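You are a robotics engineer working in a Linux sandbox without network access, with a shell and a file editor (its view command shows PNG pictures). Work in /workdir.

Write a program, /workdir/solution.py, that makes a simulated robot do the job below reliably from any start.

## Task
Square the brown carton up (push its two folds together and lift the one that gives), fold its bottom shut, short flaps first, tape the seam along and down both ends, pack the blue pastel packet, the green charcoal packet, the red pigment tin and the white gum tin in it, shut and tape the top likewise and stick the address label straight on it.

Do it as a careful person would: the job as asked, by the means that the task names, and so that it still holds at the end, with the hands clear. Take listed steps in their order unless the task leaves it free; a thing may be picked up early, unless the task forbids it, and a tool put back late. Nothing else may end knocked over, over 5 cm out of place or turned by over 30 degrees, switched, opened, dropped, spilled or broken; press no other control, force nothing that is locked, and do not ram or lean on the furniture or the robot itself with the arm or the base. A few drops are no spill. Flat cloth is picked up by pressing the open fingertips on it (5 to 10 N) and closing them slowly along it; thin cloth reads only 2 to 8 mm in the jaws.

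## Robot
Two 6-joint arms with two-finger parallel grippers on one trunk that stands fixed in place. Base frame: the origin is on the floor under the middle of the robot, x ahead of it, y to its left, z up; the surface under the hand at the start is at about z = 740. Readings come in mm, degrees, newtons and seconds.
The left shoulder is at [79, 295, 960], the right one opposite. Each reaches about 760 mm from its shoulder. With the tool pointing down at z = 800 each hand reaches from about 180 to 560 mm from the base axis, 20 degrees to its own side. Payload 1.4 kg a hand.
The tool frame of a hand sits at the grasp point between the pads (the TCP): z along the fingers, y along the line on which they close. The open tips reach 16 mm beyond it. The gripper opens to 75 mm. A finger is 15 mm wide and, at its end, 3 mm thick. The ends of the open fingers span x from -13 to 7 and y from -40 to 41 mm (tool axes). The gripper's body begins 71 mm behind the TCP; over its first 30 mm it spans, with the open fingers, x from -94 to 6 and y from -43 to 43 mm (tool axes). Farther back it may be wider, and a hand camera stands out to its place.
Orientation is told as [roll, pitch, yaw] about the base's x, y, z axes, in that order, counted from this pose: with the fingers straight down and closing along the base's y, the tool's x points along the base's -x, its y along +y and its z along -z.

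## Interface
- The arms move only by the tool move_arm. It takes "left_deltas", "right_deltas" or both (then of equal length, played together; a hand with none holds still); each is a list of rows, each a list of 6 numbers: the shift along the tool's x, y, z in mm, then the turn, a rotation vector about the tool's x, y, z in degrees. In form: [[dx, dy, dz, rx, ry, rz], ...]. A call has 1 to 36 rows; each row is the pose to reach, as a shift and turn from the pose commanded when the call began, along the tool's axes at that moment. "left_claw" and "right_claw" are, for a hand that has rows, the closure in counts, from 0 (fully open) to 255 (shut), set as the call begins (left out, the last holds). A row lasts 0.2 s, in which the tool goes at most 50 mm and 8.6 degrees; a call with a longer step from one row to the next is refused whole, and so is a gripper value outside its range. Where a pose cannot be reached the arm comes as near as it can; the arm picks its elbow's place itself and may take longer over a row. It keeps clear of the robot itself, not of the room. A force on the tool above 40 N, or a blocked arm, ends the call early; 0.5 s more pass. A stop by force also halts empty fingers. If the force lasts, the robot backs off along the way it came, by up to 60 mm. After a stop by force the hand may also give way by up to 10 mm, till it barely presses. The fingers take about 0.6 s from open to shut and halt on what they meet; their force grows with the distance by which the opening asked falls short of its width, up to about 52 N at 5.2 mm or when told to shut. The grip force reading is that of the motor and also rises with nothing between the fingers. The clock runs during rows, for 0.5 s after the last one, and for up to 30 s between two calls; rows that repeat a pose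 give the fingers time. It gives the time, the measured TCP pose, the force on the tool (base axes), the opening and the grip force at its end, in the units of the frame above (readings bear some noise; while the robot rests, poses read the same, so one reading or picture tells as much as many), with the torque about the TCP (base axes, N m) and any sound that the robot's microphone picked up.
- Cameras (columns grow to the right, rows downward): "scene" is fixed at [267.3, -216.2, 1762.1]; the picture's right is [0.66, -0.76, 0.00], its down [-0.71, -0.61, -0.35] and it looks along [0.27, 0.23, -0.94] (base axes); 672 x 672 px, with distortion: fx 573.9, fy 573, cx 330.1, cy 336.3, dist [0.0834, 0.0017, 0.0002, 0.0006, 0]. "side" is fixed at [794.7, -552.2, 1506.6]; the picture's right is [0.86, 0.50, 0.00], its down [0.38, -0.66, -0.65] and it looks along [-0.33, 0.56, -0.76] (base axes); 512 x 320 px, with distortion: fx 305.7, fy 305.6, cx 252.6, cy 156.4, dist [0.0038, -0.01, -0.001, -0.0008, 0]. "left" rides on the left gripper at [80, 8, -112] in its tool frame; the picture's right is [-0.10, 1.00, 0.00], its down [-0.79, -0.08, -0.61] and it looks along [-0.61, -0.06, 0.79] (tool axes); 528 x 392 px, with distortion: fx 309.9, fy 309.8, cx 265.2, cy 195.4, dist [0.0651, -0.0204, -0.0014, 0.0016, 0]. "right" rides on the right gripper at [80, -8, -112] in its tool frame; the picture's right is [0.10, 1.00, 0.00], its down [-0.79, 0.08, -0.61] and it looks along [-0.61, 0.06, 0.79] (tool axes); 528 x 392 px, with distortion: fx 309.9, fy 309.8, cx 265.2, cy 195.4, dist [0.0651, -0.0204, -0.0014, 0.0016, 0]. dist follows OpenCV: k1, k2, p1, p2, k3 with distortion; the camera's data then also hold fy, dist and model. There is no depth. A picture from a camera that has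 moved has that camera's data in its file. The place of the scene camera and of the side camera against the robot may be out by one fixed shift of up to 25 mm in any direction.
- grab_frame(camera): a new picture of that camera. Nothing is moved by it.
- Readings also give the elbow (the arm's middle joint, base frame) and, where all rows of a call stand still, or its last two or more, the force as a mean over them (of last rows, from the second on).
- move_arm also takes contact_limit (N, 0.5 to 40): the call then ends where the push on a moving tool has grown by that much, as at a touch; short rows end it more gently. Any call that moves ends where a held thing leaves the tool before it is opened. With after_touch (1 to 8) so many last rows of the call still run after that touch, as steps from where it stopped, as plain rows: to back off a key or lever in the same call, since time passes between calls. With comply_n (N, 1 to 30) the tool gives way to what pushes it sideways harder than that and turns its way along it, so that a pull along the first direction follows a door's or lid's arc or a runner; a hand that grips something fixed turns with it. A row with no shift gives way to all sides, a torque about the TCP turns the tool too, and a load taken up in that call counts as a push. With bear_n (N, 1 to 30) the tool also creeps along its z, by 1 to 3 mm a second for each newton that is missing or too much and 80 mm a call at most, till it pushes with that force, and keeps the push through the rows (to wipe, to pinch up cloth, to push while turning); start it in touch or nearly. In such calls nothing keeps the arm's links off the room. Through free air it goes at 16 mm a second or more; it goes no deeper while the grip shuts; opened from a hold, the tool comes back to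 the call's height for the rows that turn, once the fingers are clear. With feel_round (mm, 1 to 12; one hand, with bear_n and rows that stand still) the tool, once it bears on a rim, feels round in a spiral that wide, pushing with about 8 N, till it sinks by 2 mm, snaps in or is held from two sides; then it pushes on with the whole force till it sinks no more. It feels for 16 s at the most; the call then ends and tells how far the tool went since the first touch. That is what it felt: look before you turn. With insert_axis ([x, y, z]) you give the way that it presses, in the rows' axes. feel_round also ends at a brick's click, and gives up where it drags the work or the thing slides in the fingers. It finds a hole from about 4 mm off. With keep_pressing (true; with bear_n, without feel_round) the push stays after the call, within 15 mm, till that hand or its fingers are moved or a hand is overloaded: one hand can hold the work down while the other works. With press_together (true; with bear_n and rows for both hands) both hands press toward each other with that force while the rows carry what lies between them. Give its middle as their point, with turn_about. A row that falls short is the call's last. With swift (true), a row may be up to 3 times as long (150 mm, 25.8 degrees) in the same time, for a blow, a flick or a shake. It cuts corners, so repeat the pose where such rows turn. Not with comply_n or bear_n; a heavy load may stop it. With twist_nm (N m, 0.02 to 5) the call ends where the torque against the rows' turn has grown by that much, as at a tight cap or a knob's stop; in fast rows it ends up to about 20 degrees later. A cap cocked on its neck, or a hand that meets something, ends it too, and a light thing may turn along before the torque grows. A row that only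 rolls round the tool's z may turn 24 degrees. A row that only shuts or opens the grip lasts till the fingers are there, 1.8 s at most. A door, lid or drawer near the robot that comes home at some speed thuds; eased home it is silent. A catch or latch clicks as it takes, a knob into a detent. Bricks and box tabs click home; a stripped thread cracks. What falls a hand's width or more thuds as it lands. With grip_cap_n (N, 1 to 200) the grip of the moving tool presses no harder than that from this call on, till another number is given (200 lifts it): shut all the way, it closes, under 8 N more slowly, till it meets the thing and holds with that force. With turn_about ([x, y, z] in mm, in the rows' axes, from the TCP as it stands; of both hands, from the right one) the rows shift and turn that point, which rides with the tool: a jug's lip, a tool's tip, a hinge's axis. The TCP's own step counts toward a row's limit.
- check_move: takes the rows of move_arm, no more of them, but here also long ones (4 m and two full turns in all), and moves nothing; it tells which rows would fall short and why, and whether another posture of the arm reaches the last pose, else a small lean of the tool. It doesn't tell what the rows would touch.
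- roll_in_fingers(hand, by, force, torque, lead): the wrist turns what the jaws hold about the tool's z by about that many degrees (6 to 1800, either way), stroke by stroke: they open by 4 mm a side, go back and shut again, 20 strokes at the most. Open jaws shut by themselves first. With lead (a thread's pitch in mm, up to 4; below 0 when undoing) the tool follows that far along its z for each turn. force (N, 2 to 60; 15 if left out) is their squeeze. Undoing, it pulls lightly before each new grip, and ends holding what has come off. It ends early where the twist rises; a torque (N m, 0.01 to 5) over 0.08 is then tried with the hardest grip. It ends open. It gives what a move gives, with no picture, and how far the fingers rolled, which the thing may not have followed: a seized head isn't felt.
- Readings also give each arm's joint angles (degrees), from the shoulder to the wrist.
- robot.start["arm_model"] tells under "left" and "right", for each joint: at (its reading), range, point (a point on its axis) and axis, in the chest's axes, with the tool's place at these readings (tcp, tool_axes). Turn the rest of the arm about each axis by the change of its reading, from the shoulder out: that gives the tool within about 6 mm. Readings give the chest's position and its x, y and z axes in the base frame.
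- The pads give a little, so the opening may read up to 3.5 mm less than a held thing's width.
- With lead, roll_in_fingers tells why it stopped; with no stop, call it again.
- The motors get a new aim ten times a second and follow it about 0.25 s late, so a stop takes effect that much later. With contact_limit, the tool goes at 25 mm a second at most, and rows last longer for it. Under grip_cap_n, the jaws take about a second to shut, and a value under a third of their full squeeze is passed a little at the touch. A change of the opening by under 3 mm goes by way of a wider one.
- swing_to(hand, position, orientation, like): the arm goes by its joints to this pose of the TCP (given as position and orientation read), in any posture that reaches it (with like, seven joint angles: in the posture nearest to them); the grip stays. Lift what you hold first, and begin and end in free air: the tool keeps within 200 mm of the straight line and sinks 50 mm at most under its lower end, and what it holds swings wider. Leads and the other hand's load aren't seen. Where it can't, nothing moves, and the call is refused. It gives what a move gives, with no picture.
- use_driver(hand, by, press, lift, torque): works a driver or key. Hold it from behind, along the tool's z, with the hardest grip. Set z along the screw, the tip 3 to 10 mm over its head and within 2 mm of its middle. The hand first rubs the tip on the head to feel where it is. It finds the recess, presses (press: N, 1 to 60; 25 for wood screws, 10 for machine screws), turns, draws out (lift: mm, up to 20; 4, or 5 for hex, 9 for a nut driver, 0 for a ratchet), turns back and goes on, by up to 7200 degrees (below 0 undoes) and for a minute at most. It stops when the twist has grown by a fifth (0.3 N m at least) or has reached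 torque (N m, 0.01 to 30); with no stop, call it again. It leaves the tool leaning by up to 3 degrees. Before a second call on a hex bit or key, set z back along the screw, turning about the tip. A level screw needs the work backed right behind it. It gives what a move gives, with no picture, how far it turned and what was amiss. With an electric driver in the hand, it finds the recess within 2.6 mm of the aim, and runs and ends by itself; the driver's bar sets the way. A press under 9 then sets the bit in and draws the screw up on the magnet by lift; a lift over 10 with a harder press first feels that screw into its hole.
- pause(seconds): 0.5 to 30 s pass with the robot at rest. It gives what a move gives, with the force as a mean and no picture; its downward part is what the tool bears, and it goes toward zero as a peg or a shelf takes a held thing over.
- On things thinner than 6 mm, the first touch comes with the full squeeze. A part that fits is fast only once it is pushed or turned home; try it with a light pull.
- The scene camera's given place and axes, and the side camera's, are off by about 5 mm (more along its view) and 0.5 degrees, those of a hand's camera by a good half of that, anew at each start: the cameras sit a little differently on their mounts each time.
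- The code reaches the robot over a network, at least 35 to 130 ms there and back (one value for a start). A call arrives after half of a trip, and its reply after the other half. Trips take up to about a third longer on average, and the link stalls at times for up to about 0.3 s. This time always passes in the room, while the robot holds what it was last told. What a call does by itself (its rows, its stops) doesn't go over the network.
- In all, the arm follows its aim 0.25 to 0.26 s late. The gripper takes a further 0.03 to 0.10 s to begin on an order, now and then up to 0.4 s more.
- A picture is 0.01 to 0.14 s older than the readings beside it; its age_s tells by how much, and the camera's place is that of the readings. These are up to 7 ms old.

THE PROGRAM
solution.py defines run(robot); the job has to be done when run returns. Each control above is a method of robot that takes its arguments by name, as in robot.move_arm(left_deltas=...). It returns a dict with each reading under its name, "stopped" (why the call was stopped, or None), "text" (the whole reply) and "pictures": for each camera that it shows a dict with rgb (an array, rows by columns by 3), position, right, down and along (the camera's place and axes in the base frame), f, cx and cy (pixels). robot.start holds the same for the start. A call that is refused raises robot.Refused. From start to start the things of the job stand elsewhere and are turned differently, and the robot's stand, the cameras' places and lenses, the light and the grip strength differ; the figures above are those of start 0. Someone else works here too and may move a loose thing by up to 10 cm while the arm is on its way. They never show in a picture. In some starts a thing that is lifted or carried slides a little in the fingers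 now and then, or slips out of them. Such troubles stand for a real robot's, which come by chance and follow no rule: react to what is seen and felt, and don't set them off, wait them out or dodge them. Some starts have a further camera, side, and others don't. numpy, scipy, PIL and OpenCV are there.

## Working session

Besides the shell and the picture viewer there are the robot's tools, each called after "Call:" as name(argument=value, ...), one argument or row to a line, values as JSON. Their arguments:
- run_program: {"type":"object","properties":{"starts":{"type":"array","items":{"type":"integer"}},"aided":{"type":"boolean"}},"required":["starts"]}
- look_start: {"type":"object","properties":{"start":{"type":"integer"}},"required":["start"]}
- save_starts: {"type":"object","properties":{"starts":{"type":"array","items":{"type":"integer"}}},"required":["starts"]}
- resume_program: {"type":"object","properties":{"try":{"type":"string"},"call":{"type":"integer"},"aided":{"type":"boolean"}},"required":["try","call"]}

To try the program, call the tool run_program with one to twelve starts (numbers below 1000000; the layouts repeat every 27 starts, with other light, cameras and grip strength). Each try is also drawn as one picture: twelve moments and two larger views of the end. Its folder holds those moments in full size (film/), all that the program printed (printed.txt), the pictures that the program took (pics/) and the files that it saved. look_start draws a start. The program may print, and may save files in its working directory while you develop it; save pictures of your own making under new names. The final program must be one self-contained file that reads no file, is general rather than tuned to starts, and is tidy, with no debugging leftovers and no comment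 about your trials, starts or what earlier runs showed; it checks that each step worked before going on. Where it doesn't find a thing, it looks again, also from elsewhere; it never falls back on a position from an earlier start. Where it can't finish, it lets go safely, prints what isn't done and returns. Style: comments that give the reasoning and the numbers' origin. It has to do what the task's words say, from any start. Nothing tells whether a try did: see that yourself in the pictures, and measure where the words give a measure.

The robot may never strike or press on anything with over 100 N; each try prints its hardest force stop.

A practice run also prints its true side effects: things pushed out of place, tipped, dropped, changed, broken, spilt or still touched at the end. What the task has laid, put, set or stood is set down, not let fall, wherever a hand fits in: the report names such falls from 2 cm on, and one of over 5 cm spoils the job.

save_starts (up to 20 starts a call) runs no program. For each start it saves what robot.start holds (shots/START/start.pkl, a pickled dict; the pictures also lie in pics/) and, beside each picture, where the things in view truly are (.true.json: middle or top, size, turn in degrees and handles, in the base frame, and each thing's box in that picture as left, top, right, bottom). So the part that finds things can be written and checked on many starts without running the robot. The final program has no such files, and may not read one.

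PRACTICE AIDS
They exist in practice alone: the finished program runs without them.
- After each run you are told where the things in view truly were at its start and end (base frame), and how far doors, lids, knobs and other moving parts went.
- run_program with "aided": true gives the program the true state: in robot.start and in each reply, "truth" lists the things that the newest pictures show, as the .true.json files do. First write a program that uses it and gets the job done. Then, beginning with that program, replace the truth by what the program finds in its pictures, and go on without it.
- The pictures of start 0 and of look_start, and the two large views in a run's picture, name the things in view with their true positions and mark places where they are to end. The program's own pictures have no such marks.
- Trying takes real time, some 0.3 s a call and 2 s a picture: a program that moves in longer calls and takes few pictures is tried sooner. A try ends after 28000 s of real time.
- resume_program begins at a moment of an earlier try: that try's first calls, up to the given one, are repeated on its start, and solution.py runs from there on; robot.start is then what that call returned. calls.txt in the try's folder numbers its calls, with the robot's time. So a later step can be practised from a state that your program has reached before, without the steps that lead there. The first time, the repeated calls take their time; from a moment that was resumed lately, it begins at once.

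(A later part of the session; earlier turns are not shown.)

```bash
cd /workdir && cat src/60_scene.py dev/harness.py build.py
```

```text
# ---------------------------------------------------------------- looking

# Tool orientations to choose from: all those whose fingers do not point upward.
ORIENTATIONS = Rotation.random(24000, random_state=0).as_matrix()
ORIENTATIONS = ORIENTATIONS[ORIENTATIONS[:, 2, 2] < 0.1]
# Joint angles at which an arm waits out of the way, over its own end of the table.
ASIDE = vec(-50, -12, 95, 55, 90, 0)


def patch(x, y, depth, breadth):
    """A grid of points on the table."""
    return vec(*[(x + i * depth / 2, y + j * breadth / 2, TABLE + 20) for i in (-1, 0, 1) for j in (-1, -0.3, 0.3, 1)])


# Until the things are found, the hands keep out of all the space that they might fill.
UNKNOWN_ROOM = Room([fixed(block(150, 1200, -900, 900, 0, 810)), fixed(block(500, 1200, -300, 500, 0, 830)),
                     fixed(block(640, 1200, -900, 900, 0, 1020))])
CARTON_AREA, GUN_AREA = patch(430, -200, 330, 520), patch(450, -530, 380, 200)
NEAR_GOODS_AREA, FAR_GOODS_AREA = patch(400, 170, 320, 520), patch(620, 100, 300, 460)


def resting(build, height=0, shape=()):
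    return Thing(build, ((TABLE + height) * Z, np.eye(3)), shape)


# What is searched for: a sample of the thing, and the headings that it may have.
SOUGHT = {"carton": (resting(lying_carton_parts, 0, [FLAT_CORNER] + [0] * 8), np.arange(-150, -29, 4)),
          "gun": (resting(gun_parts, GUN_HEIGHT), np.arange(-60, 90, 5)),
          "label": (resting(label_parts, 75), np.arange(-175, 0, 6)),
          **{name: (resting(build), np.arange(0, 180, 10) if "packet" in name else [0]) for name, build in GOODS.items()}}


def sliding(thing, shift, turn):
    """The spread of a thing that can only slide and turn on the table."""
    return np.r_[shift, shift, 0, 0, 0, turn, np.zeros(len(thing.shape))]


class Scene:
    """The robot and all that it knows of the table."""

    def __init__(self, robot):
        self.body = Body(robot)
        self.eyes = Eyes(self.body.arms)
        self.things = {}
        self.edges = None           # x of the table's front edge, y of its left edge
        self.rng = np.random.default_rng(0)
        self.first_views = {hand: self.view_of(hand, robot.start) for hand in HANDS}

    def parts(self, *without):
        return [part for name, thing in self.things.items() if name not in without for part in thing.parts()]

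    def room(self, *without):
        return Room(self.parts(*without))

    def view_of(self, hand, reply):
        body = self.body
        return View(reply["pictures"][hand], body.arms[hand], body.q(hand), body.opening(hand),
                    [body.arms[other(hand)].balls(body.q(other(hand)))])

    def picture(self, hand):
        return self.view_of(hand, self.body.robot.grab_frame(camera=hand))

    def vantage(self, hand, points, room, distances=(230, 420), unlike=()):
        """A free posture, not far off, from which the camera sees the points, and differently from earlier views."""
        body, lens, n = self.body, self.first_views[hand], len(ORIENTATIONS)
        arm, axes = body.arms[hand], ORIENTATIONS @ MOUNT[hand][1]
        # The lower half of the picture is mostly filled by the fingers.
        sight = apply(axes, unit(self.rng.uniform((-0.3, -0.4, 1), (0.3, -0.05, 1), (n, 3))))
        eye = points.mean(0) - sight * self.rng.uniform(*distances, (n, 1))
        q, margin = arm.joints(eye + apply(ORIENTATIONS, arm.point - MOUNT[hand][0]), ORIENTATIONS)
        q, eye, axes, sight = (a[(margin > 4) & (sight[:, 2] < -0.45)] for a in (q, eye, axes, sight))
        seen = lens.shows(*lens.project((ORIGIN, np.eye(3)), (points - eye[:, None]) @ axes))
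        merit = -0.5 * sight[:, 2] - np.abs(q - body.drives[hand].aim).max(1) / 250
        if unlike:
            merit += np.min([norm(sight - unit(points.mean(0) - self.eyes.camera(view)[0])).clip(max=0.7)
                             + (norm((q - view.q)[:, :5]) / 60 + 2 * (view.hand != hand)).clip(max=1.3)
                             for view in unlike], 0)
        free = body.gap_function(hand, room, body.drives[other(hand)].aim)
        others = body.arms[other(hand)].balls(body.q(other(hand)))
        best = np.argsort(-merit - 3 * seen.mean(1))[:500]
        best = best[free(q[best]) > 30][:120]
        if not len(best):
            raise GiveUp(f"the {hand} hand finds no place to look from")
        rays = points[:, None] + np.linspace(0.12, 0.9, 14)[:, None] * (eye[best, None, None] - points[:, None])
        clear = (room.gaps(rays, 0).min(-1) > 6) & (ball_gap((rays, np.zeros(14)), others) > 10)
        return q[best[np.argmax(merit[best] + 3 * (seen[best] & clear).mean(1))]]

    def look(self, hand, points, room=None, **wishes):
        room = room or self.room()
        for tries_left in (2, 1, 0):
            try:
                self.body.travel({hand: self.vantage(hand, points, room, **wishes)}, room)
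                return self.picture(hand)
            except GiveUp:
                if not tries_left:
                    raise

    def step_aside(self, *hands):
        self.body.travel({hand: ASIDE for hand in hands}, self.room())

    def search(self, name, views, learn=False, spread=(7, 5)):
        """Search the whole table for a thing, and note where it is.  False if the views do not show it."""
        sample, yaws = SOUGHT[name]
        spread = sliding(sample, spread[0], spread[1] * (len(yaws) > 1))
        for guess, score in candidates(self.eyes, views, sample, yaws, self.edges, self.parts(name)):
            found = self.eyes.fit(guess, views, spread, learn) if score > 0.3 else guess
            if found.share > 0.48:
                self.things[name] = found
                return True
        return False

    def hunt(self, name, views, areas, room=None, **wishes):
        """Search the views for a thing, then further ones of the (hand, area)s till it shows."""
        for hand, area in [*areas, (None, None)]:
            if self.search(name, views, **wishes):
                return
            if hand:
                self.body.travel({other(hand): ASIDE}, room or self.room())
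                views.append(self.look(hand, area, room, distances=(280, 480), unlike=views))
        raise GiveUp(f"the {name} was not found")

    def confirm(self, name, hand):
        """Take a thing's place anew from where the hand is.  False if it had to be found elsewhere."""
        old, views = self.things[name], [self.picture(hand)]
        found = self.eyes.fit(old, views, sliding(old, 5, 4 * (len(SOUGHT[name][1]) > 1)))
        if found.share > 0.5 and norm(found.place - old.place) < 14:
            self.things[name] = found
            return True
        around = patch(*corners_of(old.parts()[0]).mean(0)[:2], 240, 240)
        self.hunt(name, views, [(hand, around)] * 2 + [("left", NEAR_GOODS_AREA), ("left", FAR_GOODS_AREA),
                                                       ("right", CARTON_AREA), ("right", GUN_AREA)])
        return False


def survey(scene):
    """Find everything, from postures that differ enough to tell the arms' errors as well."""
    views = list(scene.first_views.values())
    for hand, areas in (("right", [CARTON_AREA] * 3 + [FAR_GOODS_AREA, CARTON_AREA, CARTON_AREA, GUN_AREA, GUN_AREA]),
                        ("left", [NEAR_GOODS_AREA, FAR_GOODS_AREA] * 2 + [CARTON_AREA] * 4)):
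        scene.body.travel({other(hand): ASIDE}, UNKNOWN_ROOM)
        for area in areas:
            views.append(scene.look(hand, area, UNKNOWN_ROOM, distances=(330, 520), unlike=views))
    interpret(scene, views)


def interpret(scene, views):
    eyes, things = scene.eyes, scene.things
    # The flat carton is large enough to be found while the cameras' poses are still some degrees off.
    scene.edges = table_edges(eyes, views)[0] + 15, 600
    scene.hunt("carton", views, [("left", CARTON_AREA), ("right", CARTON_AREA)], UNKNOWN_ROOM, learn=True, spread=(20, 5))
    scene.edges = table_edges(eyes, views)
    scene.hunt("gun", views, [("right", GUN_AREA)] * 2, UNKNOWN_ROOM, learn=True)
    foot, _ = next(candidates(eyes, views, resting(card_foot_parts), np.arange(-120, -59, 3), scene.edges, scene.parts()))
    things["card"] = Thing(card_parts, foot.pose)
    elsewhere = [("left", FAR_GOODS_AREA), ("left", NEAR_GOODS_AREA), ("right", FAR_GOODS_AREA), ("right", CARTON_AREA)]
    scene.hunt("label", views, elsewhere, UNKNOWN_ROOM, learn=True)
    things["feeder"] = Thing(feeder_parts, chained(things["label"].pose, inverse(LABEL_ON_FEEDER)))
    for name in GOODS:
        scene.hunt(name, views, elsewhere, UNKNOWN_ROOM)
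    things["carton"] = eyes.fit(things["carton"], views, sliding(things["carton"], 5, 2))
import pickle,io,zlib,base64,sys,time,traceback,types
np.set_printoptions(precision=1,suppress=True,linewidth=170)
_G=globals(); LOG=[]; TRUTH={}; NOW=[0.]; VIEWS=[]
def _names():
    N={id(v):k for k,v in _G.items() if isinstance(v,(type,types.FunctionType))}
    N.update({id(v):('GOODS',k) for k,v in GOODS.items()}); return N
def dumps(o):
    N=_names(); f=io.BytesIO()
    class P(pickle.Pickler):
        def persistent_id(s,x):
            if isinstance(x,Spy): return 'ROBOT'
            if isinstance(x,(type,types.FunctionType)) and id(x) in N and getattr(x,'__module__','')==__name__: return N[id(x)]
    P(f).dump(o); return zlib.compress(f.getvalue(),3)
def loads(b,robot=None):
    class U(pickle.Unpickler):
        def persistent_load(s,k): return robot if k=='ROBOT' else GOODS[k[1]] if isinstance(k,tuple) else _G[k]
    return U(io.BytesIO(zlib.decompress(b))).load()
def _vget(s):
    d=dict(s.__dict__); d['gain']=(s.image[...,:3].mean((0,1))/s.rgb.mean((0,1))); del d['image']; d['rgb']=cv2.imencode('.jpg',s.rgb[...,::-1],[1,97])[1]; d['free']=cv2.imencode('.png',s.free.astype('u1'))[1]; return d
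def _vset(s,d):
    s.__dict__.update(d); s.rgb=cv2.imdecode(d['rgb'],1)[...,::-1]; s.free=cv2.imdecode(d['free'],0)>0; s.image=cv2.GaussianBlur((s.rgb*d['gain']).astype('f4'),(0,0),.8)
    s.image=np.dstack([s.image,table_brightness(s.image,s.free)])
View.__getstate__=_vget; View.__setstate__=_vset
def log(*a):
    with open('log.txt','a') as f: print('%.1f'%NOW[0],*a,file=f)
class Spy:
    def __init__(s,r): s.r=r; s.start=r.start; s.Refused=r.Refused; s.take(r.start)
    def take(s,rep):
        NOW[0]=rep.get('time_s',NOW[0])
        for t in rep.get('truth',[]) or []: TRUTH[t['name']]=dict(t,t=NOW[0])
    def __getattr__(s,n):
        def call(**k):
            rep=getattr(s.r,n)(**k); s.take(rep)
            odd=[x for x in rep if 'out of reach' in x]
            if rep.get('stopped') or odd: log('STOP',rep.get('stopped'),[(x,rep[x]) for x in odd],[np.round(rep.get(h+'_joint angles'))for h in HANDS])
            if rep.get('heard'): log('heard',rep['heard'])
            return rep
        return call
def checkpoint(scene,stage):
    scene.body.reply={k:v for k,v in scene.body.reply.items() if k!='pictures'}
    open('ck_%s_%.2f.bin'%(stage,NOW[0]),'wb').write(dumps(scene)); log('== checkpoint',stage)
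def restore(robot):
    for t,b in RESUME.items():
        if abs(t-robot.start['time_s'])<.11: return loads(base64.b64decode(b),robot)
def run(robot):
    robot=Spy(robot); scene=restore(robot) or Scene(robot)
    try: main(scene)
    except Exception: print('FAILED at',NOW[0],traceback.format_exc()[-700:]); log(traceback.format_exc())
    open('views.bin','wb').write(dumps((VIEWS,TRUTH)))
"""build.py [dev/exp.py [TRY:STAGE ...]]  -> solution.py (with the dev harness if an experiment is named)"""
import sys,glob,base64,zlib,os
src=''.join(open(f).read() for f in sorted(glob.glob('/workdir/src/*.py')))
if len(sys.argv)>1:
    res={}
    for a in sys.argv[2:]:
        run,stage=a.split(':'); 
        for d in glob.glob(f'/workdir/runs/{run}*'):
            f=glob.glob(f'{d}/ck_{stage}_*.bin')
            if not f: print(d,'no checkpoint'); continue
            f=sorted(f,key=lambda s:float(s.split('_')[-1][:-4]))[-1]
            t=float(f.split('_')[-1][:-4]); calls=[l.split() for l in open(d+'/calls.txt') if l.split() and l.split()[0].isdigit()]
            c=[c for c in calls if abs(float(c[1])-t)<.11]
            print('resume',os.path.basename(d),'call',c[-1][0] if c else None,'t',t)
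            res[t]=base64.b64encode(open(f,'rb').read()).decode()
    src+='\nRESUME=%r\n'%res+open('/workdir/dev/harness.py').read()+open(sys.argv[1]).read()
open('/workdir/solution.py','w').write(src)
```

```bash
cd /workdir && cat src/40_vision.py src/45_finding.py
```

```text
# ---------------------------------------------------------------- pictures

def finger_hulls(opening):
    """Convex pieces that cover the hand as its camera sees it (tool axes)."""
    # Distance from the tip, least x and thickness of a finger, read off the pictures.
    cuts = ((0, -6, 2), (26, -32, 7), (64, -75, 25), (90, -94, 27))
    hulls = []
    for s in (-1, 1):
        rings = [[(x, s * (opening / 2 + y), 16 - t) for x in (low, 7) for y in (0, thick)] for t, low, thick in cuts]
        hulls += [vec(*a, *b) for a, b in zip(rings, rings[1:])]
    return hulls + [block(-94, 6, -50, 50, -85, -61).corners]


class View:
    """One picture of a hand camera, with the posture in which it was taken."""

    def __init__(self, picture, arm, q, opening, in_the_way=()):
        self.hand, self.q, self.load = arm.hand, q, arm.load
        self.rgb = np.asarray(picture["rgb"])
        self.focal = vec(picture["f"], picture.get("fy", picture["f"]))
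        self.centre = vec(picture["cx"], picture["cy"])
        self.dist = np.asarray(picture.get("dist", np.zeros(5)), float)
        self.size = vec(*self.rgb.shape[1::-1])
        hand_mask = np.zeros(self.rgb.shape[:2], np.uint8)
        for hull in finger_hulls(opening):
            cv2.fillConvexPoly(hand_mask, cv2.convexHull(self.project(MOUNT[arm.hand], hull)[0].astype(np.int32)), 1)
        hidden = cv2.dilate(hand_mask, np.ones((11, 11), np.uint8))
        for centres, radii in in_the_way:
            for pixel, depth, radius in zip(*self.project(arm.camera(q), centres), radii):
                if depth > radius + 5 and np.abs(pixel - self.centre).max() < 480:
                    cv2.circle(hidden, tuple(pixel.astype(int).tolist()), int(self.focal[0] * (radius + 5) / depth), 1, -1)
        self.free = hidden == 0
        # The fingers are neutral grey, which gives the camera's colour cast.
        own = self.rgb[cv2.erode(hand_mask, np.ones((25, 25), np.uint8)) > 0].mean(0)
        self.image = cv2.GaussianBlur((self.rgb * own.mean() / own).astype(np.float32), (0, 0), 0.8)
        self.image = np.dstack([self.image, table_brightness(self.image, self.free)])

    def project(self, camera, points):
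        """Pixels and depths of points."""
        p = (points - camera[0]) @ camera[1]
        depth = p[..., 2]
        x, y = (np.clip(p[..., k] / np.maximum(depth, 1), -1.6, 1.6) for k in (0, 1))
        k1, k2, p1, p2, k3 = self.dist
        r2 = np.minimum(x * x + y * y, 1.5)
        gain = 1 + r2 * (k1 + r2 * (k2 + r2 * k3))
        bent = (x * gain + 2 * p1 * x * y + p2 * (r2 + 2 * x * x), y * gain + 2 * p2 * x * y + p1 * (r2 + 2 * y * y))
        return np.stack(bent, -1) * self.focal + self.centre, depth

    def shows(self, pixels, depth):
        inside = (depth > 30) & (pixels > 3).all(-1) & (pixels < self.size - 4).all(-1)
        i = np.clip(pixels, 0, self.size - 1).astype(int)
        return inside & self.free[i[..., 1], i[..., 0]]

    def sample(self, image, pixels):
        p = pixels.astype(np.float32)
        return cv2.remap(image, p[..., 0], p[..., 1], cv2.INTER_LINEAR, borderMode=cv2.BORDER_REPLICATE)


def ramp(value, zero, one):
    return np.clip((value - zero) / (one - zero), 0, 1)


# Brightness, red against blue, and green against both.  Of the logarithms, shade changes only the first.
OPPONENT = vec([1 / 3, 1 / 3, 1 / 3], [1, 0, -1], [-0.5, 1, -0.5]).T


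def tones(rgb):
    return np.moveaxis(np.log(rgb + 10) @ OPPONENT, -1, 0)


def table_brightness(image, free):
    """How bright the grey table is, or would be, at each pixel; sunlight falls on parts of it."""
    light, warm, green = tones(image[::4, ::4])
    greyness = free[::4, ::4] / (0.005 + (warm + 0.04) ** 2 + green ** 2) + 1e-3
    level = np.median(light[greyness >= np.percentile(greyness, 92)])
    for _ in range(4):
        weight = greyness / (1 + ((light - level) / 0.2) ** 2) ** 2
        level = cv2.GaussianBlur(weight * light, (0, 0), 11) / cv2.GaussianBlur(weight, (0, 0), 11)
    return cv2.resize(level, image.shape[1::-1]).astype(np.float32)


def likeness(colour, pixels):
    """How well pixels (red, green, blue, the table's brightness) suit a colour, from 0 to 1."""
    light, warm, green = tones(pixels[..., :3])
    light = light - pixels[..., 3]
    neutral = ramp(np.abs(warm - 0.05), 0.4, 0.3) * ramp(np.abs(green), 0.16, 0.1)
    return {"brown": ramp(warm, 0.15, 0.35) * ramp(green, -0.25, -0.12),
            "orange": ramp(warm, 0.55, 0.75),
            "red": ramp(warm, 0.3, 0.55) * ramp(green, -0.08, -0.2),
            "green": ramp(green, 0.05, 0.14) * ramp(warm, 0.25, 0.1),
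            "blue": ramp(warm, -0.15, -0.35),
            "grey": ramp(np.abs(warm + 0.02), 0.2, 0.1) * ramp(np.abs(light), 0.5, 0.2),
            "black": ramp(light, -0.3, -0.6) * neutral,
            "white": ramp(light, 0.03, 0.3) * neutral}[colour]


# ---------------------------------------------------------------- fitting a model to the edges in pictures

def edge_points(view, camera, parts, spacing):
    """Points on those edges of the parts that the view should show: part, own place, outward step."""
    found = []
    for k, (shape, pose, _) in enumerate(parts):
        eye = (camera[0] - pose[0]) @ pose[1]
        facing = shape.normals @ eye > shape.offsets
        a, b = shape.corners[shape.edges[:, 0]], shape.corners[shape.edges[:, 1]]
        outline = facing[shape.edges[:, 2]] != facing[shape.edges[:, 3]]
        count = norm(np.cross(unit(a - eye), unit(b - eye))) * view.focal[0] / spacing
        for i in np.flatnonzero(outline & (count > 0.3) & (norm(b - a) > 4)):
            n = int(min(count[i], 40)) + 1
            own = a[i] + np.outer((np.arange(n) + 0.5) / n, b[i] - a[i])
            out = unit(np.cross(b[i] - a[i], a[i] - eye))
            out *= np.sign(out @ (a[i] - shape.middle))
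            found.append(np.c_[np.full(n, k), own, np.tile(out, (n, 1)), np.tile(unit(b[i] - a[i]), (n, 1))])
    found = np.vstack(found or [np.zeros((0, 10))])
    index, own, out, along = found[:, 0].astype(int), found[:, 1:4], found[:, 4:7], found[:, 7:]
    keep = view.shows(*view.project(camera, placed(parts, index, own)))
    # Left out too: edges that are hidden, and those where a part of the same colour carries on flush.
    beside = placed(parts, index, own + 1.5 * out)
    colours = np.array([part.colour for part in parts])[index, None]
    for shape, pose, colour in parts:
        behind = beside + np.where(colours == colour, 3, -3) * unit(beside - camera[0])
        keep &= ~shape.hides((camera[0] - pose[0]) @ pose[1], (behind - pose[0]) @ pose[1])
    return index[keep], own[keep], out[keep], along[keep]


def placed(parts, index, own):
    places, axes = (np.array([part.pose[k] for part in parts]) for k in (0, 1))
    return places[index] + apply(axes[index], own)


def edge_candidates(view, pixels, normals, colours, reach):
    """Offsets along the normals and strengths (0 to 1) of the five best edges near each pixel."""
    steps = np.arange(-reach - 4, reach + 5.0)
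    line = pixels[:, None] + steps[:, None] * normals[:, None]
    tangents = normals[:, None, ::-1] * vec(1, -1)
    samples = np.mean([view.sample(view.image, line + t * tangents) for t in (-3, -1, 1, 3)], 0)
    rgb = samples[..., :3]
    slope = norm((rgb[:, 4:-2] - rgb[:, 2:-4]) @ OPPONENT * vec(1, 1.5, 2))
    here, before, after = slope[:, 1:-1], slope[:, :-2], slope[:, 2:]
    # A step of a tenth of the brightness counts as half an edge; of white things, which glare, half as much.
    faint = np.where(colours == "white", 0.05, 0.1)[:, None] * (rgb[:, 4:-4].mean(-1) + 15)
    strength = (here >= before) * (here > after) * here ** 2 / (here ** 2 + faint ** 2)
    strength *= view.shows(line[:, 4:-4], np.inf)
    for colour in set(colours):
        strength[colours == colour] *= 0.25 + 0.75 * likeness(colour, samples[colours == colour, 1:-7])
    offsets = steps[4:-4] + 0.5 * (before - after) / np.minimum(before - 2 * here + after, -1e-6)
    best = np.argsort(-strength * np.exp(-(steps[4:-4] / reach) ** 2 / 2), 1)[:, :5]
    return np.take_along_axis(offsets, best, 1).clip(-reach, reach), np.take_along_axis(strength, best, 1)


def best_match(J, offsets, strengths, mean, cov, tries):
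    """The change of the unknowns that lays most points on edges.

    Robust least squares with a shrinking tolerance, begun from many draws of the prior.
    """
    information = np.linalg.inv(cov)
    draws = np.random.default_rng(0).standard_normal((tries, len(mean))) @ np.linalg.cholesky(cov).T
    change = np.vstack([0 * mean, mean + draws[1:]])
    spread = np.sqrt(np.median(((J @ cov) * J).sum(1))) if tries > 1 else 3
    products = (J[:, :, None] * J[:, None, :]).reshape(len(J), -1)
    for tolerance in np.geomspace(max(spread / 2, 2), 1.0, 9):
        miss = offsets - (change @ J.T)[..., None]
        votes = strengths / (1 + (miss / (2 * tolerance)) ** 2) ** 2
        pick = votes.argmax(-1)[..., None]
        vote, miss = np.take_along_axis(votes, pick, -1)[..., 0], np.take_along_axis(miss, pick, -1)[..., 0]
        weight = vote / tolerance ** 2
        H = (weight @ products).reshape(len(change), len(mean), -1)
        g = (weight * miss) @ J + apply(H, change)
        change = np.linalg.solve(H + information, (g + information @ mean)[..., None])[..., 0]
    k = np.argmax(vote.sum(1) - 0.5 * (((change - mean) @ information) * (change - mean)).sum(1))
    return change[k], H[k], g[k], vote[k]


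Match = namedtuple("Match", "camera x H g share points")


def match_view(view, model, camera, x, cov):
    """Fit camera pose and model to one picture, given their joint covariance.

    H and g hold what the picture says: a change d from the fitted values costs d H d - 2 g d.
    """
    prior_camera, prior_x, match = camera, x, None
    for tries in (60, 12, 1):
        parts = model(x)
        index, own, out, along = edge_points(view, camera, parts, 7)
        if len(index) < 10:
            return None
        points = placed(parts, index, own)
        pixels = view.project(camera, points)[0]
        tangents = unit(view.project(camera, placed(parts, index, own + 0.1 * along))[0] - pixels)
        normals = tangents[:, ::-1] * vec(1, -1)
        normals *= np.sign(((view.project(camera, placed(parts, index, own + out))[0] - pixels) * normals).sum(1))[:, None]
        moved = [view.project(stepped(camera, step), points)[0] for step in 0.01 * np.eye(6)]
        moved += [view.project(camera, placed(model(x + step), index, own))[0] for step in 0.01 * np.eye(len(x))]
        J = ((np.array(moved) - pixels) * normals).sum(-1).T / 0.01
        spread = np.sqrt(np.percentile(((J @ cov) * J).sum(1), 80))
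        reach = int({60: np.clip(2.5 * spread, 8, 90), 12: np.clip(spread / 2, 6, 16), 1: 5}[tries])
        colours = np.array([part.colour for part in parts])[index]
        mean = np.r_[pose_step(camera, prior_camera), prior_x - x]
        offsets, strengths = edge_candidates(view, pixels, normals, colours, reach)
        change, H, g, vote = best_match(J, offsets, strengths, mean, cov, tries if tries == 60 else 1)
        camera, x = stepped(camera, change[:6]), x + change[6:]
        match = Match(camera, x, H, g - H @ change, vote.mean(), (pixels + (J @ change)[:, None] * normals, vote))
    return match


class Thing:
    """A model at a pose; build(pose, shape) gives its parts, shape being its angles or other variable measures."""

    def __init__(self, build, pose, shape=()):
        self.build, self.pose, self.shape = build, pose, np.array(shape, float)
        self.share = 0.0        # how much of its outline was found on edges when it was fitted
        self.spread = None      # how uncertain the fit left shift, turn and shape

    @property
    def place(self):
        return self.pose[0]

    @property
    def axes(self):
        return self.pose[1]

    def parts(self):
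        return self.build(self.pose, self.shape)

    def changed(self, change):
        return Thing(self.build, (self.place + change[:3], from_rotvec(change[3:6]) @ self.axes), self.shape + change[6:])


# What the arm's error model leaves unexplained at the camera.
JITTER = vec(1, 1, 1, 0.2, 0.2, 0.2)


class Eyes:
    """Fits things to pictures, and with them the errors of both arms."""

    def __init__(self, arms):
        self.arms = arms
        self.cov = np.diag(np.tile(ERROR_SPREAD, 2) ** 2)

    def camera(self, view):
        return self.arms[view.hand].camera(view.q, load=view.load)

    def fit(self, thing, views, spread, learn=False, least=0.4):
        """The thing as the views show it.  spread: how far its shift, turn and shape may be off (0: known)."""
        spread = np.asarray(spread, float)
        free = np.eye(len(spread))[spread > 0]
        n, m = len(ERRORS), len(free)
        prior = np.r_[self.arms["left"].errors, self.arms["right"].errors, np.zeros(m)]
        information = block_diag(np.linalg.inv(self.cov), np.diag(spread[spread > 0] ** -2))
        jitter = np.diag(np.r_[JITTER, np.zeros(m)] ** 2)

        def model(x):
            return [part for part in thing.changed(x @ free).parts() if part.colour]

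        def expected(view, z):
            own = n * HANDS.index(view.hand)
            trials = z[own:own + n] + 0.01 * np.eye(n + 1, n, -1)
            places, axes = self.arms[view.hand].camera(view.q, trials, view.load)
            T = np.zeros((6 + m, len(z)))
            T[:6, own:own + n] = pose_step((places[0], axes[0]), (places[1:], axes[1:])).T / 0.01
            T[6:, 2 * n:] = np.eye(m)
            return (places[0], axes[0]), T

        def solve(matches, z):
            H, g = information.copy(), information @ (prior - z)
            for k, match in matches.items():
                camera, T = expected(views[k], z)
                miss = np.r_[pose_step(match.camera, camera), z[2 * n:] - match.x]
                soften = np.linalg.inv(np.eye(6 + m) + match.H @ jitter)
                H += T.T @ soften @ match.H @ T
                g += T.T @ soften @ (match.g - match.H @ miss)
            cov = np.linalg.inv(H)
            return z + cov @ g, cov

        # Each view is matched with the help of those before it, then again with the help of all the others.
        # Any of the first few may lead, in case the leading one locks on to something else.
        best = None
        for lead in range(min(3, len(views))):
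            matches, z, tried = {}, prior, {}
            for k in [*np.roll(range(len(views)), -lead)] * min(2, len(views)):
                matches.pop(k, None)
                z, cov = solve(matches, z)
                camera, T = expected(views[k], z)
                match = tried[k] = match_view(views[k], model, camera, z[2 * n:], T @ cov @ T.T + jitter)
                if match and match.share > least:
                    matches[k] = match
                    z = solve(matches, z)[0]
            votes = [match.points[1] for match in tried.values() if match]
            share = np.concatenate(votes).mean() if matches else 0.0
            if best is None or share > best[0]:
                best = share, solve(matches, z), tried
            if len(matches) == len(votes) and share > least + 0.2:
                break
        share, (z, cov), tried = best
        found = thing.changed(z[2 * n:] @ free)
        found.share, found.spread, found.matches = share, np.sqrt(np.diag(cov)[2 * n:]) @ free, tried
        if learn and share > least + 0.15:
            self.arms["left"].errors, self.arms["right"].errors, self.cov = z[:n], z[n:2 * n], cov[:2 * n, :2 * n]
        return found


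# ---------------------------------------------------------------- finding things on the table

# The table as a plan of square cells; rows run along x, columns along y.
CELL = 4.0
PLAN = np.stack(np.meshgrid(np.arange(110, 950, CELL), np.arange(-760, 600, CELL), [0.0], indexing="ij"), -1)[:, :, 0]


def corners_of(part):
    return part.pose[0] + part.shape.corners @ part.pose[1].T


def colour_plan(eyes, views, colour, height, known=()):
    """How far the views agree, from 0 to 1, that each cell has the colour; known parts are looked past."""
    total, count = 0, 0.5
    for view in views:
        camera = eyes.camera(view)
        covered = np.zeros(view.free.shape, np.float32)
        for part in known:
            corners, depths = view.project(camera, corners_of(part))
            if depths.min() > 20:
                cv2.fillConvexPoly(covered, cv2.convexHull(corners.astype(np.int32)), 1)
        pixels, depth = view.project(camera, PLAN + height * Z)
        seen = view.shows(pixels, depth) & (view.sample(covered, pixels) == 0)
        total = total + seen * likeness(colour, view.sample(view.image, pixels))
        count = count + seen
    return (total / count).astype(np.float32)


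def table_edges(eyes, views):
    """x of the table's front edge and y of its left one: where the plan turns grey along most of a line."""
    grey = colour_plan(eyes, views, "grey", TABLE)
    xs, ys = PLAN[:, 0, 0], PLAN[0, :, 1]
    step = np.r_[-np.linspace(0.2, 1, 8), np.linspace(1, 0.2, 8)]
    front = xs[np.correlate(grey[xs < 500][:, np.abs(ys + 100) < 500].mean(1), step).argmax() + 8] - CELL / 2
    near = (xs > front + 20) & (xs < 540)
    return front, ys[ys > 350][np.correlate(grey[near][:, ys > 350].mean(0), step).argmin() + 8] - CELL / 2


def candidates(eyes, views, thing, yaws, edges, known):
    """Poses at which the thing's footprint has its colours and the band round it has not, the best first."""
    scores = np.zeros((len(yaws), *PLAN.shape[:2]), np.float32)
    for colour in sorted({part.colour for part in thing.parts()} - {None}):
        pieces = [corners_of(part) - thing.place for part in thing.parts() if part.colour == colour]
        corners = np.vstack(pieces)
        # A white thing shows best by its lit top, the others by their sides.
        height = corners[:, 2].max() if colour == "white" else corners[:, 2].mean()
        plan = colour_plan(eyes, views, colour, thing.place[2] + height, known)
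        # The floor tells nothing: it is as brown as a carton that juts out over it.
        plan[(PLAN[..., 0] < edges[0]) | (PLAN[..., 1] > edges[1])] = 0.5 * (colour == "brown")
        half = int(norm(corners).max() / CELL) + 6
        for score, yaw in zip(scores, yaws):
            inside = np.zeros((2 * half + 1,) * 2, np.float32)
            for piece in pieces:
                cells = (piece @ rz(yaw).T)[:, 1::-1] / CELL + half
                cv2.fillConvexPoly(inside, cv2.convexHull((16 * cells).astype(np.int32)), 1, shift=4)
            band = cv2.dilate(inside, np.ones((9, 9))) - inside
            score += cv2.filter2D(plan, -1, inside / inside.sum() - band / band.sum(), borderType=cv2.BORDER_REPLICATE)
    for _ in range(3):
        k, i, j = np.unravel_index(scores.argmax(), scores.shape)
        yield Thing(thing.build, (PLAN[i, j] + thing.place[2] * Z, rz(yaws[k]) @ thing.axes), thing.shape), scores.max()
        scores[:, norm(PLAN - PLAN[i, j]) < 40] = -1
```

```bash
cd /workdir && cat dev/steps.py dev/e18.py dev/new.py; ls dev runs | tr '\n' ' '
```

```text
def square(b,C,yaw,slide=110):
    u=rz(yaw)@X; v=np.cross(Z,u); R0=tool(-Z,-v)
    RL=rot(v,-35)@R0; RR=rot(v,-25)@R0
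    pl=C-135*u-0*v; prr=C+305*u-0*v
    b.play({'left':b.jpath('left',pl+70*Z,RL),'right':b.jpath('right',prr+70*Z,RR)},{'left':255,'right':255})
    b.go2([(pl+22*Z,RL)],[(prr+22*Z,RR)],step=15); b.go2([(pl+3*Z,RL,-2*Z)],[(prr+2*Z,RR,-2*Z)],n=6); pr(b,'go')
    b.go2([(pl+12*u,RL,-3*Z+5*u),(pl+12*u,RL,-3*Z+25*u)],[(prr-15*u+1*Z,RR,-5*u),(prr-15*u+3*Z,RR,-25*u)],n=4); pr(b,'push')
    def at(a,f,sh=0,up=0):
        c,s=cs(a); sh=sh*u
        lean=np.interp(a,[20,85,110,135],[-25,-10,-30,-35])
        r=(prr-20*u+sh+170*((c-1)*u+s*Z)-np.interp(a,[0,10,95,135],[0,10,8,14])*Z,rot(v,lean)@R0,-f*u+np.interp(a,[70,100],[0,-2])*Z)
        back=np.clip((a-108)/12,0,1)
        l=(pl+12*u+sh+up*Z+back*(-70*u+60*Z)+np.clip((a-120)/15,0,1)*(-70*u+70*Z),rot(v,np.interp(a,[85,100],[-35,-48]))@R0,((0 if up else np.interp(a,[20,35],[-3,-1]))*Z+f*u)*(1-back))
        return [l],[r]
    for grp in (((10,22),(20,15),(30,8)),((45,4),(60,2),(75,1),(85,1)),((85,1,0,12),(85,1,slide/2,12),(85,1,slide,12)),((95,1,slide,12),(108,1,slide,12)),((114,0,slide,12),(120,0,slide,12)),((128,0,slide,12),(140,0,slide,12))):
        W=[at(*x) for x in grp]
        b.go2(sum((w[0] for w in W),[]),sum((w[1] for w in W),[]),n=3); pr(b,'lift %d'%grp[-1][0])
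        if b.r['stopped']: return False
    b.r=b.robot.pause(seconds=4)
    b.play({'right':b.path('right',[(at(a,0,slide)[1][0][0]+d*(u+.5*Z),at(a,0,slide)[1][0][1]) for a,d in ((120,0),(105,5),(90,15))]+[(at(80,0,slide)[1][0][0]+40*u+40*Z,R0)])}); pr(b,'back')
    return True
def flip(b,c,u,c2,u2,F=7,sense=1):
    """squeeze the long walls, lift and spin the carton half a turn"""
    def place(t,z):
        ut=unit(u+(u2-u)*t); return np.r_[(c+(c2-c)*t)[:2],z],np.cross(Z,ut),rz(np.degrees(np.arctan2(np.cross(u,ut)[2],u@ut)))
    key=[(0,841,0),(0,920,10),(.5,930,90),(1,920,170),(1,827,180)]; R0={}
    for h in HANDS:
        n=-SG[h]*np.cross(Z,u); tilt=np.degrees(np.arccos(-RS[:,:,2]@n)); R=RS[tilt<28]; m=[]
        for t,z,a in key:
            p,f,Q=place(t,z); Rt=Q@R@rz(SG[h]*sense*a); P=p-SG[h]*88.5*f-Rt@TIP
            m+=[margins(h,P,Rt)[1],((Rt[:,2]@HULL[0].T).min(1)+P[:,2]-TABLE-15)/2]
        m=np.min(m,0); i=np.argmax(np.minimum(m,10)-.2*tilt[tilt<28]); R0[h]=R[i]; print(h,'margin',m[i],'tilt',tilt[tilt<28][i])
    def at(h,t,z,a,gap=0,F=0):
        p,f,Q=place(t,z); n=-SG[h]*f
        return p+(88.5+gap)*n,Q@R0[h]@rz(SG[h]*sense*a),-F*n+(.6*Z if F else 0)
    def go(ws,tag,**k):
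        b.go2(*[[at(h,*w) for w in ws] for h in HANDS],**k); pr(b,tag)
    b.play({h:b.jpath(h,*at(h,0,960,0,60)[:2]) for h in HANDS},{h:255 for h in HANDS})
    go([(0,841,0,25)],'beside')
    go([(0,841,0,0),(0,841,0,0,F)],'squeezed',n=4)
    go([(0,920,10,0,F)],'up',n=5); b.pic('side')
    for t,z,a in((.25,930,50),(.5,930,90),(.75,930,130),(1,920,170)): go([(t,z,a,0,F)],'spin %d'%a,n=6)
    b.pic('side')
    go([(1,827,180,0,F)],'down',n=8)
    go([(1,827,180,0,0),(1,827,180,30,0)],'let go',n=3)
    go([(1,960,180,50,0)],'clear')
def stand(b,c,u,S,u2,p0=30,p1=78):
    h='right'; v=np.cross(Z,u); b.pt[h]=np.zeros(3)
    sx=max((1,-1),key=lambda sx:b.kin[h].solve(c-122*v+87*Z,tool(rot(-u,p0)@v,sx*u))[1]+b.kin[h].solve(np.r_[S,1000.]+87*np.cross(Z,u2),tool(rot(-u2,p1)@np.cross(Z,u2),sx*u2))[1])
    R=tool(rot(-u,p0)@v,sx*u); P=c-122*v+87*Z
    b.goj(h,P-60*v+40*Z,R,claw=60); b.go(h,P-45*v+15*Z); b.settle(h,n=1); pr(b,'before flap',[h]); b.pic(h)
    b.go(h,P+8*Z,step=12); pr(b,'at flap',[h])
    b.go(h,P+40*Z+10*v,claw=255,step=7); pr(b,'pinched %s'%b.r[h+'_opening'],[h]); b.pic(h)
    piv0=c+133*v-85*Z; piv1=np.r_[S,TABLE]-85*np.cross(Z,u2)
    def at(th):
        t=np.clip((th-10)/70,0,1); ut=unit(u+(u2-u)*t); vt=np.cross(Z,ut); Q=rot(-ut,th); pitch=min(p1,th+p0-10*t)
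        z=rot(-ut,pitch)@vt
        return piv0+(piv1-piv0)*t+Q@(-183.5*vt+172*Z)-72*z,tool(z,sx*ut)
    for grp in((10,20),(30,40),(50,60),(70,80),(90,)):
        b.play({h:b.path(h,[at(t) for t in grp],step=15)}); pr(b,'stand %d'%grp[-1],[h])
    b.grip(h,100); pr(b,'open',[h])
    p,R=b.aim(h); b.go(h,p-45*R[:,2],step=15); pr(b,'off',[h]); b.pt[h]=TIP.copy()
SG={'left':-1,'right':1}
def vee(h,u,lean,fwd,twist=0):
    f=np.cross(Z,u); z=unit(-Z-SG[h]*np.tan(np.radians(lean))*u+np.tan(np.radians(fwd))*f)
    return tool(z,rz(-SG[h]*twist)@(SG[h]*u))
def fold_short(b,c,u,amax=175,hold=6):
    f=np.cross(Z,u)
    def at(h,a,out=0,F=0):
        n=-SG[h]*u; co,si=cs(a); fw=np.interp(a,[0,120],[25,10]) if h=='right' else 5; rho=np.interp(a,[60,130],[62,56]); nn=-co*n+si*Z
        return (c+47*Z-121.75*n+rho*(si*n+co*Z)+(5+out)*nn+(.8*fw-15*(h=='right'))*f,vee(h,u,np.interp(a,[0,120,165],[35,28,12]),fw,np.interp(a,[60,140],[30,10])*(h=='right')),-F*nn)
    b.play({h:b.jpath(h,at(h,0,70)[0]+50*Z,at(h,0)[1]) for h in HANDS},{h:255 for h in HANDS})
    b.go2([at('left',0,30)],[at('right',0,30)]); pr(b,'beside')
    for grp in((0,15,30),(45,60,75,90),(105,120),(135,150),(165,amax)):
        b.go2(*[[at(h,a,0,min(3,a/15)) for a in grp] for h in HANDS],n=3); pr(b,'short %d'%grp[-1])
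    b.r=b.robot.pause(seconds=hold); pr(b,'held'); b.pic('side')
    b.go2(*[[at(h,a,o) for a,o in((160,0),(140,0),(120,0),(100,5),(80,10),(60,25))] for h in HANDS],n=2); pr(b,'released')
    b.go2(*[[(at(h,0,10)[0]+70*Z,vee(h,u,35,30 if h=='right' else 10,30*(h=='right')))] for h in HANDS]); pr(b,'up')
def fold_long(b,c,u,hold=5):
    f=np.cross(Z,u)
    RH={'right':vee('right',u,32,20,20),'left':vee('left',u,50,-2,80)}; S={'left':0,'right':0}
    def dr(h,a): return cs(a)[1]*SG[h]*f+cs(a)[0]*Z
    hinge={h:c+50.5*Z-86.75*SG[h]*f for h in HANDS}
    def at(h,a,out=0,k=0,up=0):
        s=max(a,S[h]); N=k*(130*min(1,a/10)+6*a)/63
        p=hinge[h]+87*dr(h,a)-24*dr(h,s)+(8 if h=='left' else 5)*dr(h,a-90)-out*SG[h]*f+up*Z+SG[h]*np.interp(a,[45,80],[10,22])*u
        return p,RH[h],N*dr(h,s+90)
    def ang(h):
        p=b.pose(h)[0]-hinge[h]; r=np.hypot(p@f,p[2])
        return np.degrees(np.arctan2(SG[h]*p@f,p[2])+6/r),r
    b.go2(*[[(at(h,0,15,0,40)[0]+SG[h]*100*u,at(h,0)[1]),at(h,0,20,0,40)] for h in HANDS])
    b.go2(*[[at(h,0,20)] for h in HANDS]); pr(b,'beside')
    b.go2(*[[at(h,a,0,1) for a in(0,10,20,30)] for h in HANDS],n=3); pr(b,'long 30')
    k={h:1 for h in HANDS}; a=30
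    for i in range(10):
        m={h:ang(h) for h in HANDS}; print(np.array(m['left']),np.array(m['right']),k)
        if min(m[h][0] for h in HANDS)>84: break
        for h in HANDS: k[h]=round(float(np.clip(k[h]+(a-m[h][0])/60,.6,1.7)),2)
        a=min(90,min(m[h][0] for h in HANDS)+15)
        b.go2(*[[at(h,a,0,k[h])] for h in HANDS],n=4); pr(b,'long %d'%a)
        if b.r['stopped']: return
    b.pic('side')
    b.r=b.robot.pause(seconds=hold); pr(b,'held')
    b.go2(*[[at(h,80,0,.4),at(h,60,0,0,5),(at(h,50,10,0,15)[0]+SG[h]*20*u,)] for h in HANDS],n=3); pr(b,'released')
    b.pic('side')
RN=np.array([[0,0,-1],[0,-1,0],[-1,0,0.]])
TILT=8; PG=np.array([-192,33.5,-3.]); RG=ori([0,-TILT,0])@rz(180); COM=np.array([-130,48,0.])
def take_gun(b,G,yaw):
    h='right'; b.pt[h]=np.zeros(3); com=G+rz(yaw)@COM
    for y2 in np.arange(yaw,yaw+60):
        P=com+rz(y2)@(PG-COM); R=rz(y2)@RG
        if min(b.kin[h].solve(p,R)[1] for p in(P,P+100*Z))>3: break
    P0=G+rz(yaw)@PG; P0=P0+.3*(P-P0); print('gun turned by',y2-yaw)
    b.goj(h,P0+110*Z,R,claw=0); b.go(h,P0+45*Z); b.pic(h)
    b.go(h,P0,step=12); b.go(h,P,claw=255,step=4,hold=3); pr(b,'gun gripped %s'%b.r[h+'_opening'],[h])
    b.mem['load'+h]=(3.9,RG.T@(COM-PG))
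    b.go(h,P+120*Z); b.pic(h); print(things(dict(truth=b.truth)).get('red tape gun'))
    b.pt[h]=RG.T@-PG
def put_gun(b,P,R):
    h='right'; b.pt[h]=np.zeros(3)
    b.goj(h,P+130*Z,R); b.go(h,P+25*Z); b.go(h,P,F=3.9*-Z,step=6); pr(b,'gun down',[h])
    b.mem['load'+h]=(0,np.zeros(3)); b.W[h]=np.zeros(3); b.grip(h,60); b.go(h,P+90*Z); b.pt[h]=TIP.copy(); b.pic(h); print(things(dict(truth=b.truth)).get('red tape gun'))
def gun(u,phi):
    """tool axes with the gun nose down, leaning phi toward the left"""
    return np.array([np.cross(Z,u),-u,Z]).T@rx(-phi)@RN@RG
def hold_seam(b,c,u,F=12):
    h='left'; R=vee(h,u,36,5); p=c-80*u+54*Z
    b.play({h:b.path(h,[(p+90*Z-20*u,R)])},{h:0}); b.pic(h)
    b.play({h:b.path(h,[(p+40*Z,R),(p+20*Z,R,-5*Z),(p,R,-F*Z)],n=3)}); pr(b,'seam held',[h])
def main(b):
    c,u=frame(b); f=np.cross(Z,u); h='left'
    d=rz(-55)@u; R=tool(-cs(55)[0]*Z+cs(55)[1]*d,rz(30)@-d); P=c+15*u+55*f+52*Z
    p,R0=b.aim(h); GP=(gun_pts()-PG)@RG
    L=b.path(h,[(p+20*Z-20*u,R0),(p+45*Z-55*u+40*f,R0),(c-100*u+140*f+100*Z,R),(P+45*f+45*Z,R),(P+20*Z,R)])
    print([round(clearance(b.kin,{'left':q,'right':b.q('right')},(0,0),GP)) for q,_ in L])
    b.play({h:L},{h:255}); b.play({h:b.path(h,[(P,R,-12*Z)],n=4)}); pr(b,'held'); b.pic('left'); b.pic('side')
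    cu=(c,u)
    gungo(b,-75,65,20,[0,0,-5],'top4',n=6,cu=cu)
    gungo(b,-105,65,45,[0,0,-4],'top5',n=6,cu=cu)
    gungo(b,-140,68,60,[0,0,0],'off',n=6,cu=cu)
    gungo(b,-143,35,70,[0,0,0],'down1',cu=cu)
    gungo(b,-136,35,70,[0,0,0],'touch',cu=cu)
    for F,dz in((1,30),(2,25),(3,20),(4,15),(5,10),(5,0)): gungo(b,-136,dz,70,[F,0,0],'F%d'%F)
    for phi in(62,55,48,42,36,30):
        gungo(b,-136,0,phi,[2,0,0],'phi%d'%phi)
        if b.r.get('heard')=='snap': break
    gungo(b,-170,0,50,[0,0,0],'away'); b.pic('side')
    b.go(h,P+30*Z+30*f); b.go(h,c-100*u+160*f+100*Z,claw=0)
    b.go('right',c-180*u+100*Z,gun(u,10)); b.go('right',np.array([420,-330,990.]),gun(rz(-30)@u,0))
    view(b,'left',c-300*u+130*Z+60*f,c-120*u+20*Z)
import glob,pickle,json,time,sys,os
RESUME={}
for f_ in sorted(glob.glob('/workdir/src/*.py'))+['/workdir/dev/harness.py']: exec(compile(open(f_).read(),f_,'exec'))
np.set_printoptions(precision=2,suppress=True,linewidth=170)
def log(*a): print(*a)
def cam_of(p):
    U,_,V=np.linalg.svd(np.array([p['right'],p['down'],p['along']]).T); return np.array(p['position'],float),U@V
def draw(view,m,scale=1):
    im=np.ascontiguousarray(view.rgb[...,::-1]).copy(); im[~view.free]=im[~view.free]*.6+np.array([60,0,0])
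    im=cv2.resize(im,None,fx=scale,fy=scale,interpolation=cv2.INTER_CUBIC)
    if m is not None:
        for p,v in zip(*m.points): cv2.circle(im,tuple(((p+.5)*scale-.5).round().astype(int)),1,(0,255,0) if v>.4 else (0,0,255),-1)
        cv2.putText(im,'%.2f'%m.share,(5,20),0,.6,(0,255,255),2)
    return im
def sheet(ims,cols,name='v/a.png',w=None):
    if w: ims=[cv2.resize(i,(w,int(w*i.shape[0]/i.shape[1])),interpolation=cv2.INTER_AREA) for i in ims]
    ims=ims+[0*ims[0]]*(-len(ims)%cols); cv2.imwrite('/workdir/'+name,np.vstack([np.hstack(ims[i:i+cols]) for i in range(0,len(ims),cols)]))
def ori(o): return Rotation.from_euler('xyz',o,degrees=True).as_matrix()@DOWN
def load36(k,arms):
    d=pickle.load(open(f'/workdir/runs/036_start{k}/data.pkl','rb'))
    V=[View(e['pic'],arms[e['h']],np.array(e['r'][e['h']+'_joint angles'])[JOINTS],75) for e in d['D']]
    return V,{t['name']:t for e in [d['start']]+[e['g'] for e in d['D']] for t in e['truth']}
def ck(run,stage,robot=None):
    return loads(open(sorted(glob.glob(f'/workdir/runs/{run}/ck_{stage}_*.bin'),key=lambda s:float(s.split('_')[-1][:-4]))[-1],'rb').read(),robot)
def saved(run): return loads(open(f'/workdir/runs/{run}/views.bin','rb').read())
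class Fake:
    """ideal robot without a world, for trying the planning"""
    Refused=RuntimeError
    def __init__(s,k=0,start=None):
        s.start=start or pickle.load(open(f'/workdir/shots/{k}/start.pkl','rb')); s.r=dict(s.start,stopped=None); s.t=0
        s.cmd={h:np.array(s.start[h+'_joint angles'])[JOINTS] for h in HANDS}; s.trace=[]
    def move_arm(s,**k):
        for h in HANDS:
            if h+'_deltas' in k:
                rows=np.array(k[h+'_deltas']); n=len(rows); c=nominal_chain(h,s.cmd[h]); P=stepped((c.place,c.axes),rows)
                s.cmd[h]=q=nominal_joints(h,P[0][-1],P[1][-1])[0]; s.r[h+'_joint angles']=np.insert(q,2,0)
            if h+'_claw' in k: s.r[h+'_opening']=75*(1-k[h+'_claw']/255)
        s.t+=.2*n+.6; return dict(s.r)
    def pause(s,seconds): s.t+=seconds; return dict(s.r)
    def grab_frame(s,camera): return s.start
def crop(v,cam,c,r,S=420,m=None):
    px,d=v.project(cam,np.array(c,float)); h=r*v.focal[0]/d
    M=np.array([[S/2/h,0,S/2-px[0]*S/2/h],[0,S/2/h,S/2-px[1]*S/2/h]])
    im=cv2.warpAffine(np.ascontiguousarray(v.rgb[...,::-1]),M,(S,S),flags=cv2.INTER_CUBIC)
    if m is not None:
        for p,w in zip(*m.points): cv2.circle(im,tuple((M[:,:2]@p+M[:,2]).round().astype(int)),2,(0,255,0) if w>.4 else (255,0,255),-1)
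        cv2.putText(im,'%.2f'%m.share,(5,20),0,.6,(0,255,255),2)
    return im
def load37(k):
    V,T=saved(f'037_start{k}'); arms={h:Arm(h) for h in HANDS}; E=Eyes(arms)
    arms['left'].errors,arms['right'].errors,E.cov=pickle.load(open(f'/workdir/dev/cal{k}.pkl','rb')); return V,T,E
dev: cal1.pkl cal1.py cal12.pkl cal13.pkl cal18.pkl cal19.pkl cal2.py cal23.pkl cal3.py cal5.pkl cal6.pkl cal8.pkl cal9.pkl caldata.pkl camlib.py e1.py e10.py e11.py e12.py e13.py e14.py e15.py e16.py e17.py e18.py e19.py e2.py e20.py e21.py e3.py e4.py e5.py e6.py e7.py e8.py e9.py fit1.py hand.py harness.py lib0.py look1.py new.py pre.py s1.py s2.py s3.py s4.py s5.py s6.py s7.py s8.py sc1.bin sc12.bin sc18.bin sc23.bin sc5.bin sc8.bin steps.py tr.py v1.py v10.py v11.py v2.py v3.py v4.py v5.py v6.py v7.py v8.py v9.py w1.py w2.py w3.py w4.py w5.py w6.py w7.py w8.py x1.py  runs: 003_start0 004_start0 005_start0 006_start0 007_start0 008_start0 009_start4 010_start4 011_start4 012_start4 013_start6 014_start6 015_start6 016_start6 017_start6 018_start6 019_start6 020_start0 021_start6 022_start6 023_start6 024_start6 025_start6 026_start6 027_start6 028_start6 029_start6 030_start6 031_start6 032_start6 033_start6 034_start6 035_start6 036_start13 036_start21 036_start6 036_start9 037_start1 037_start12 037_start18 037_start19 037_start23 037_start24 037_start5 037_start8 
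```

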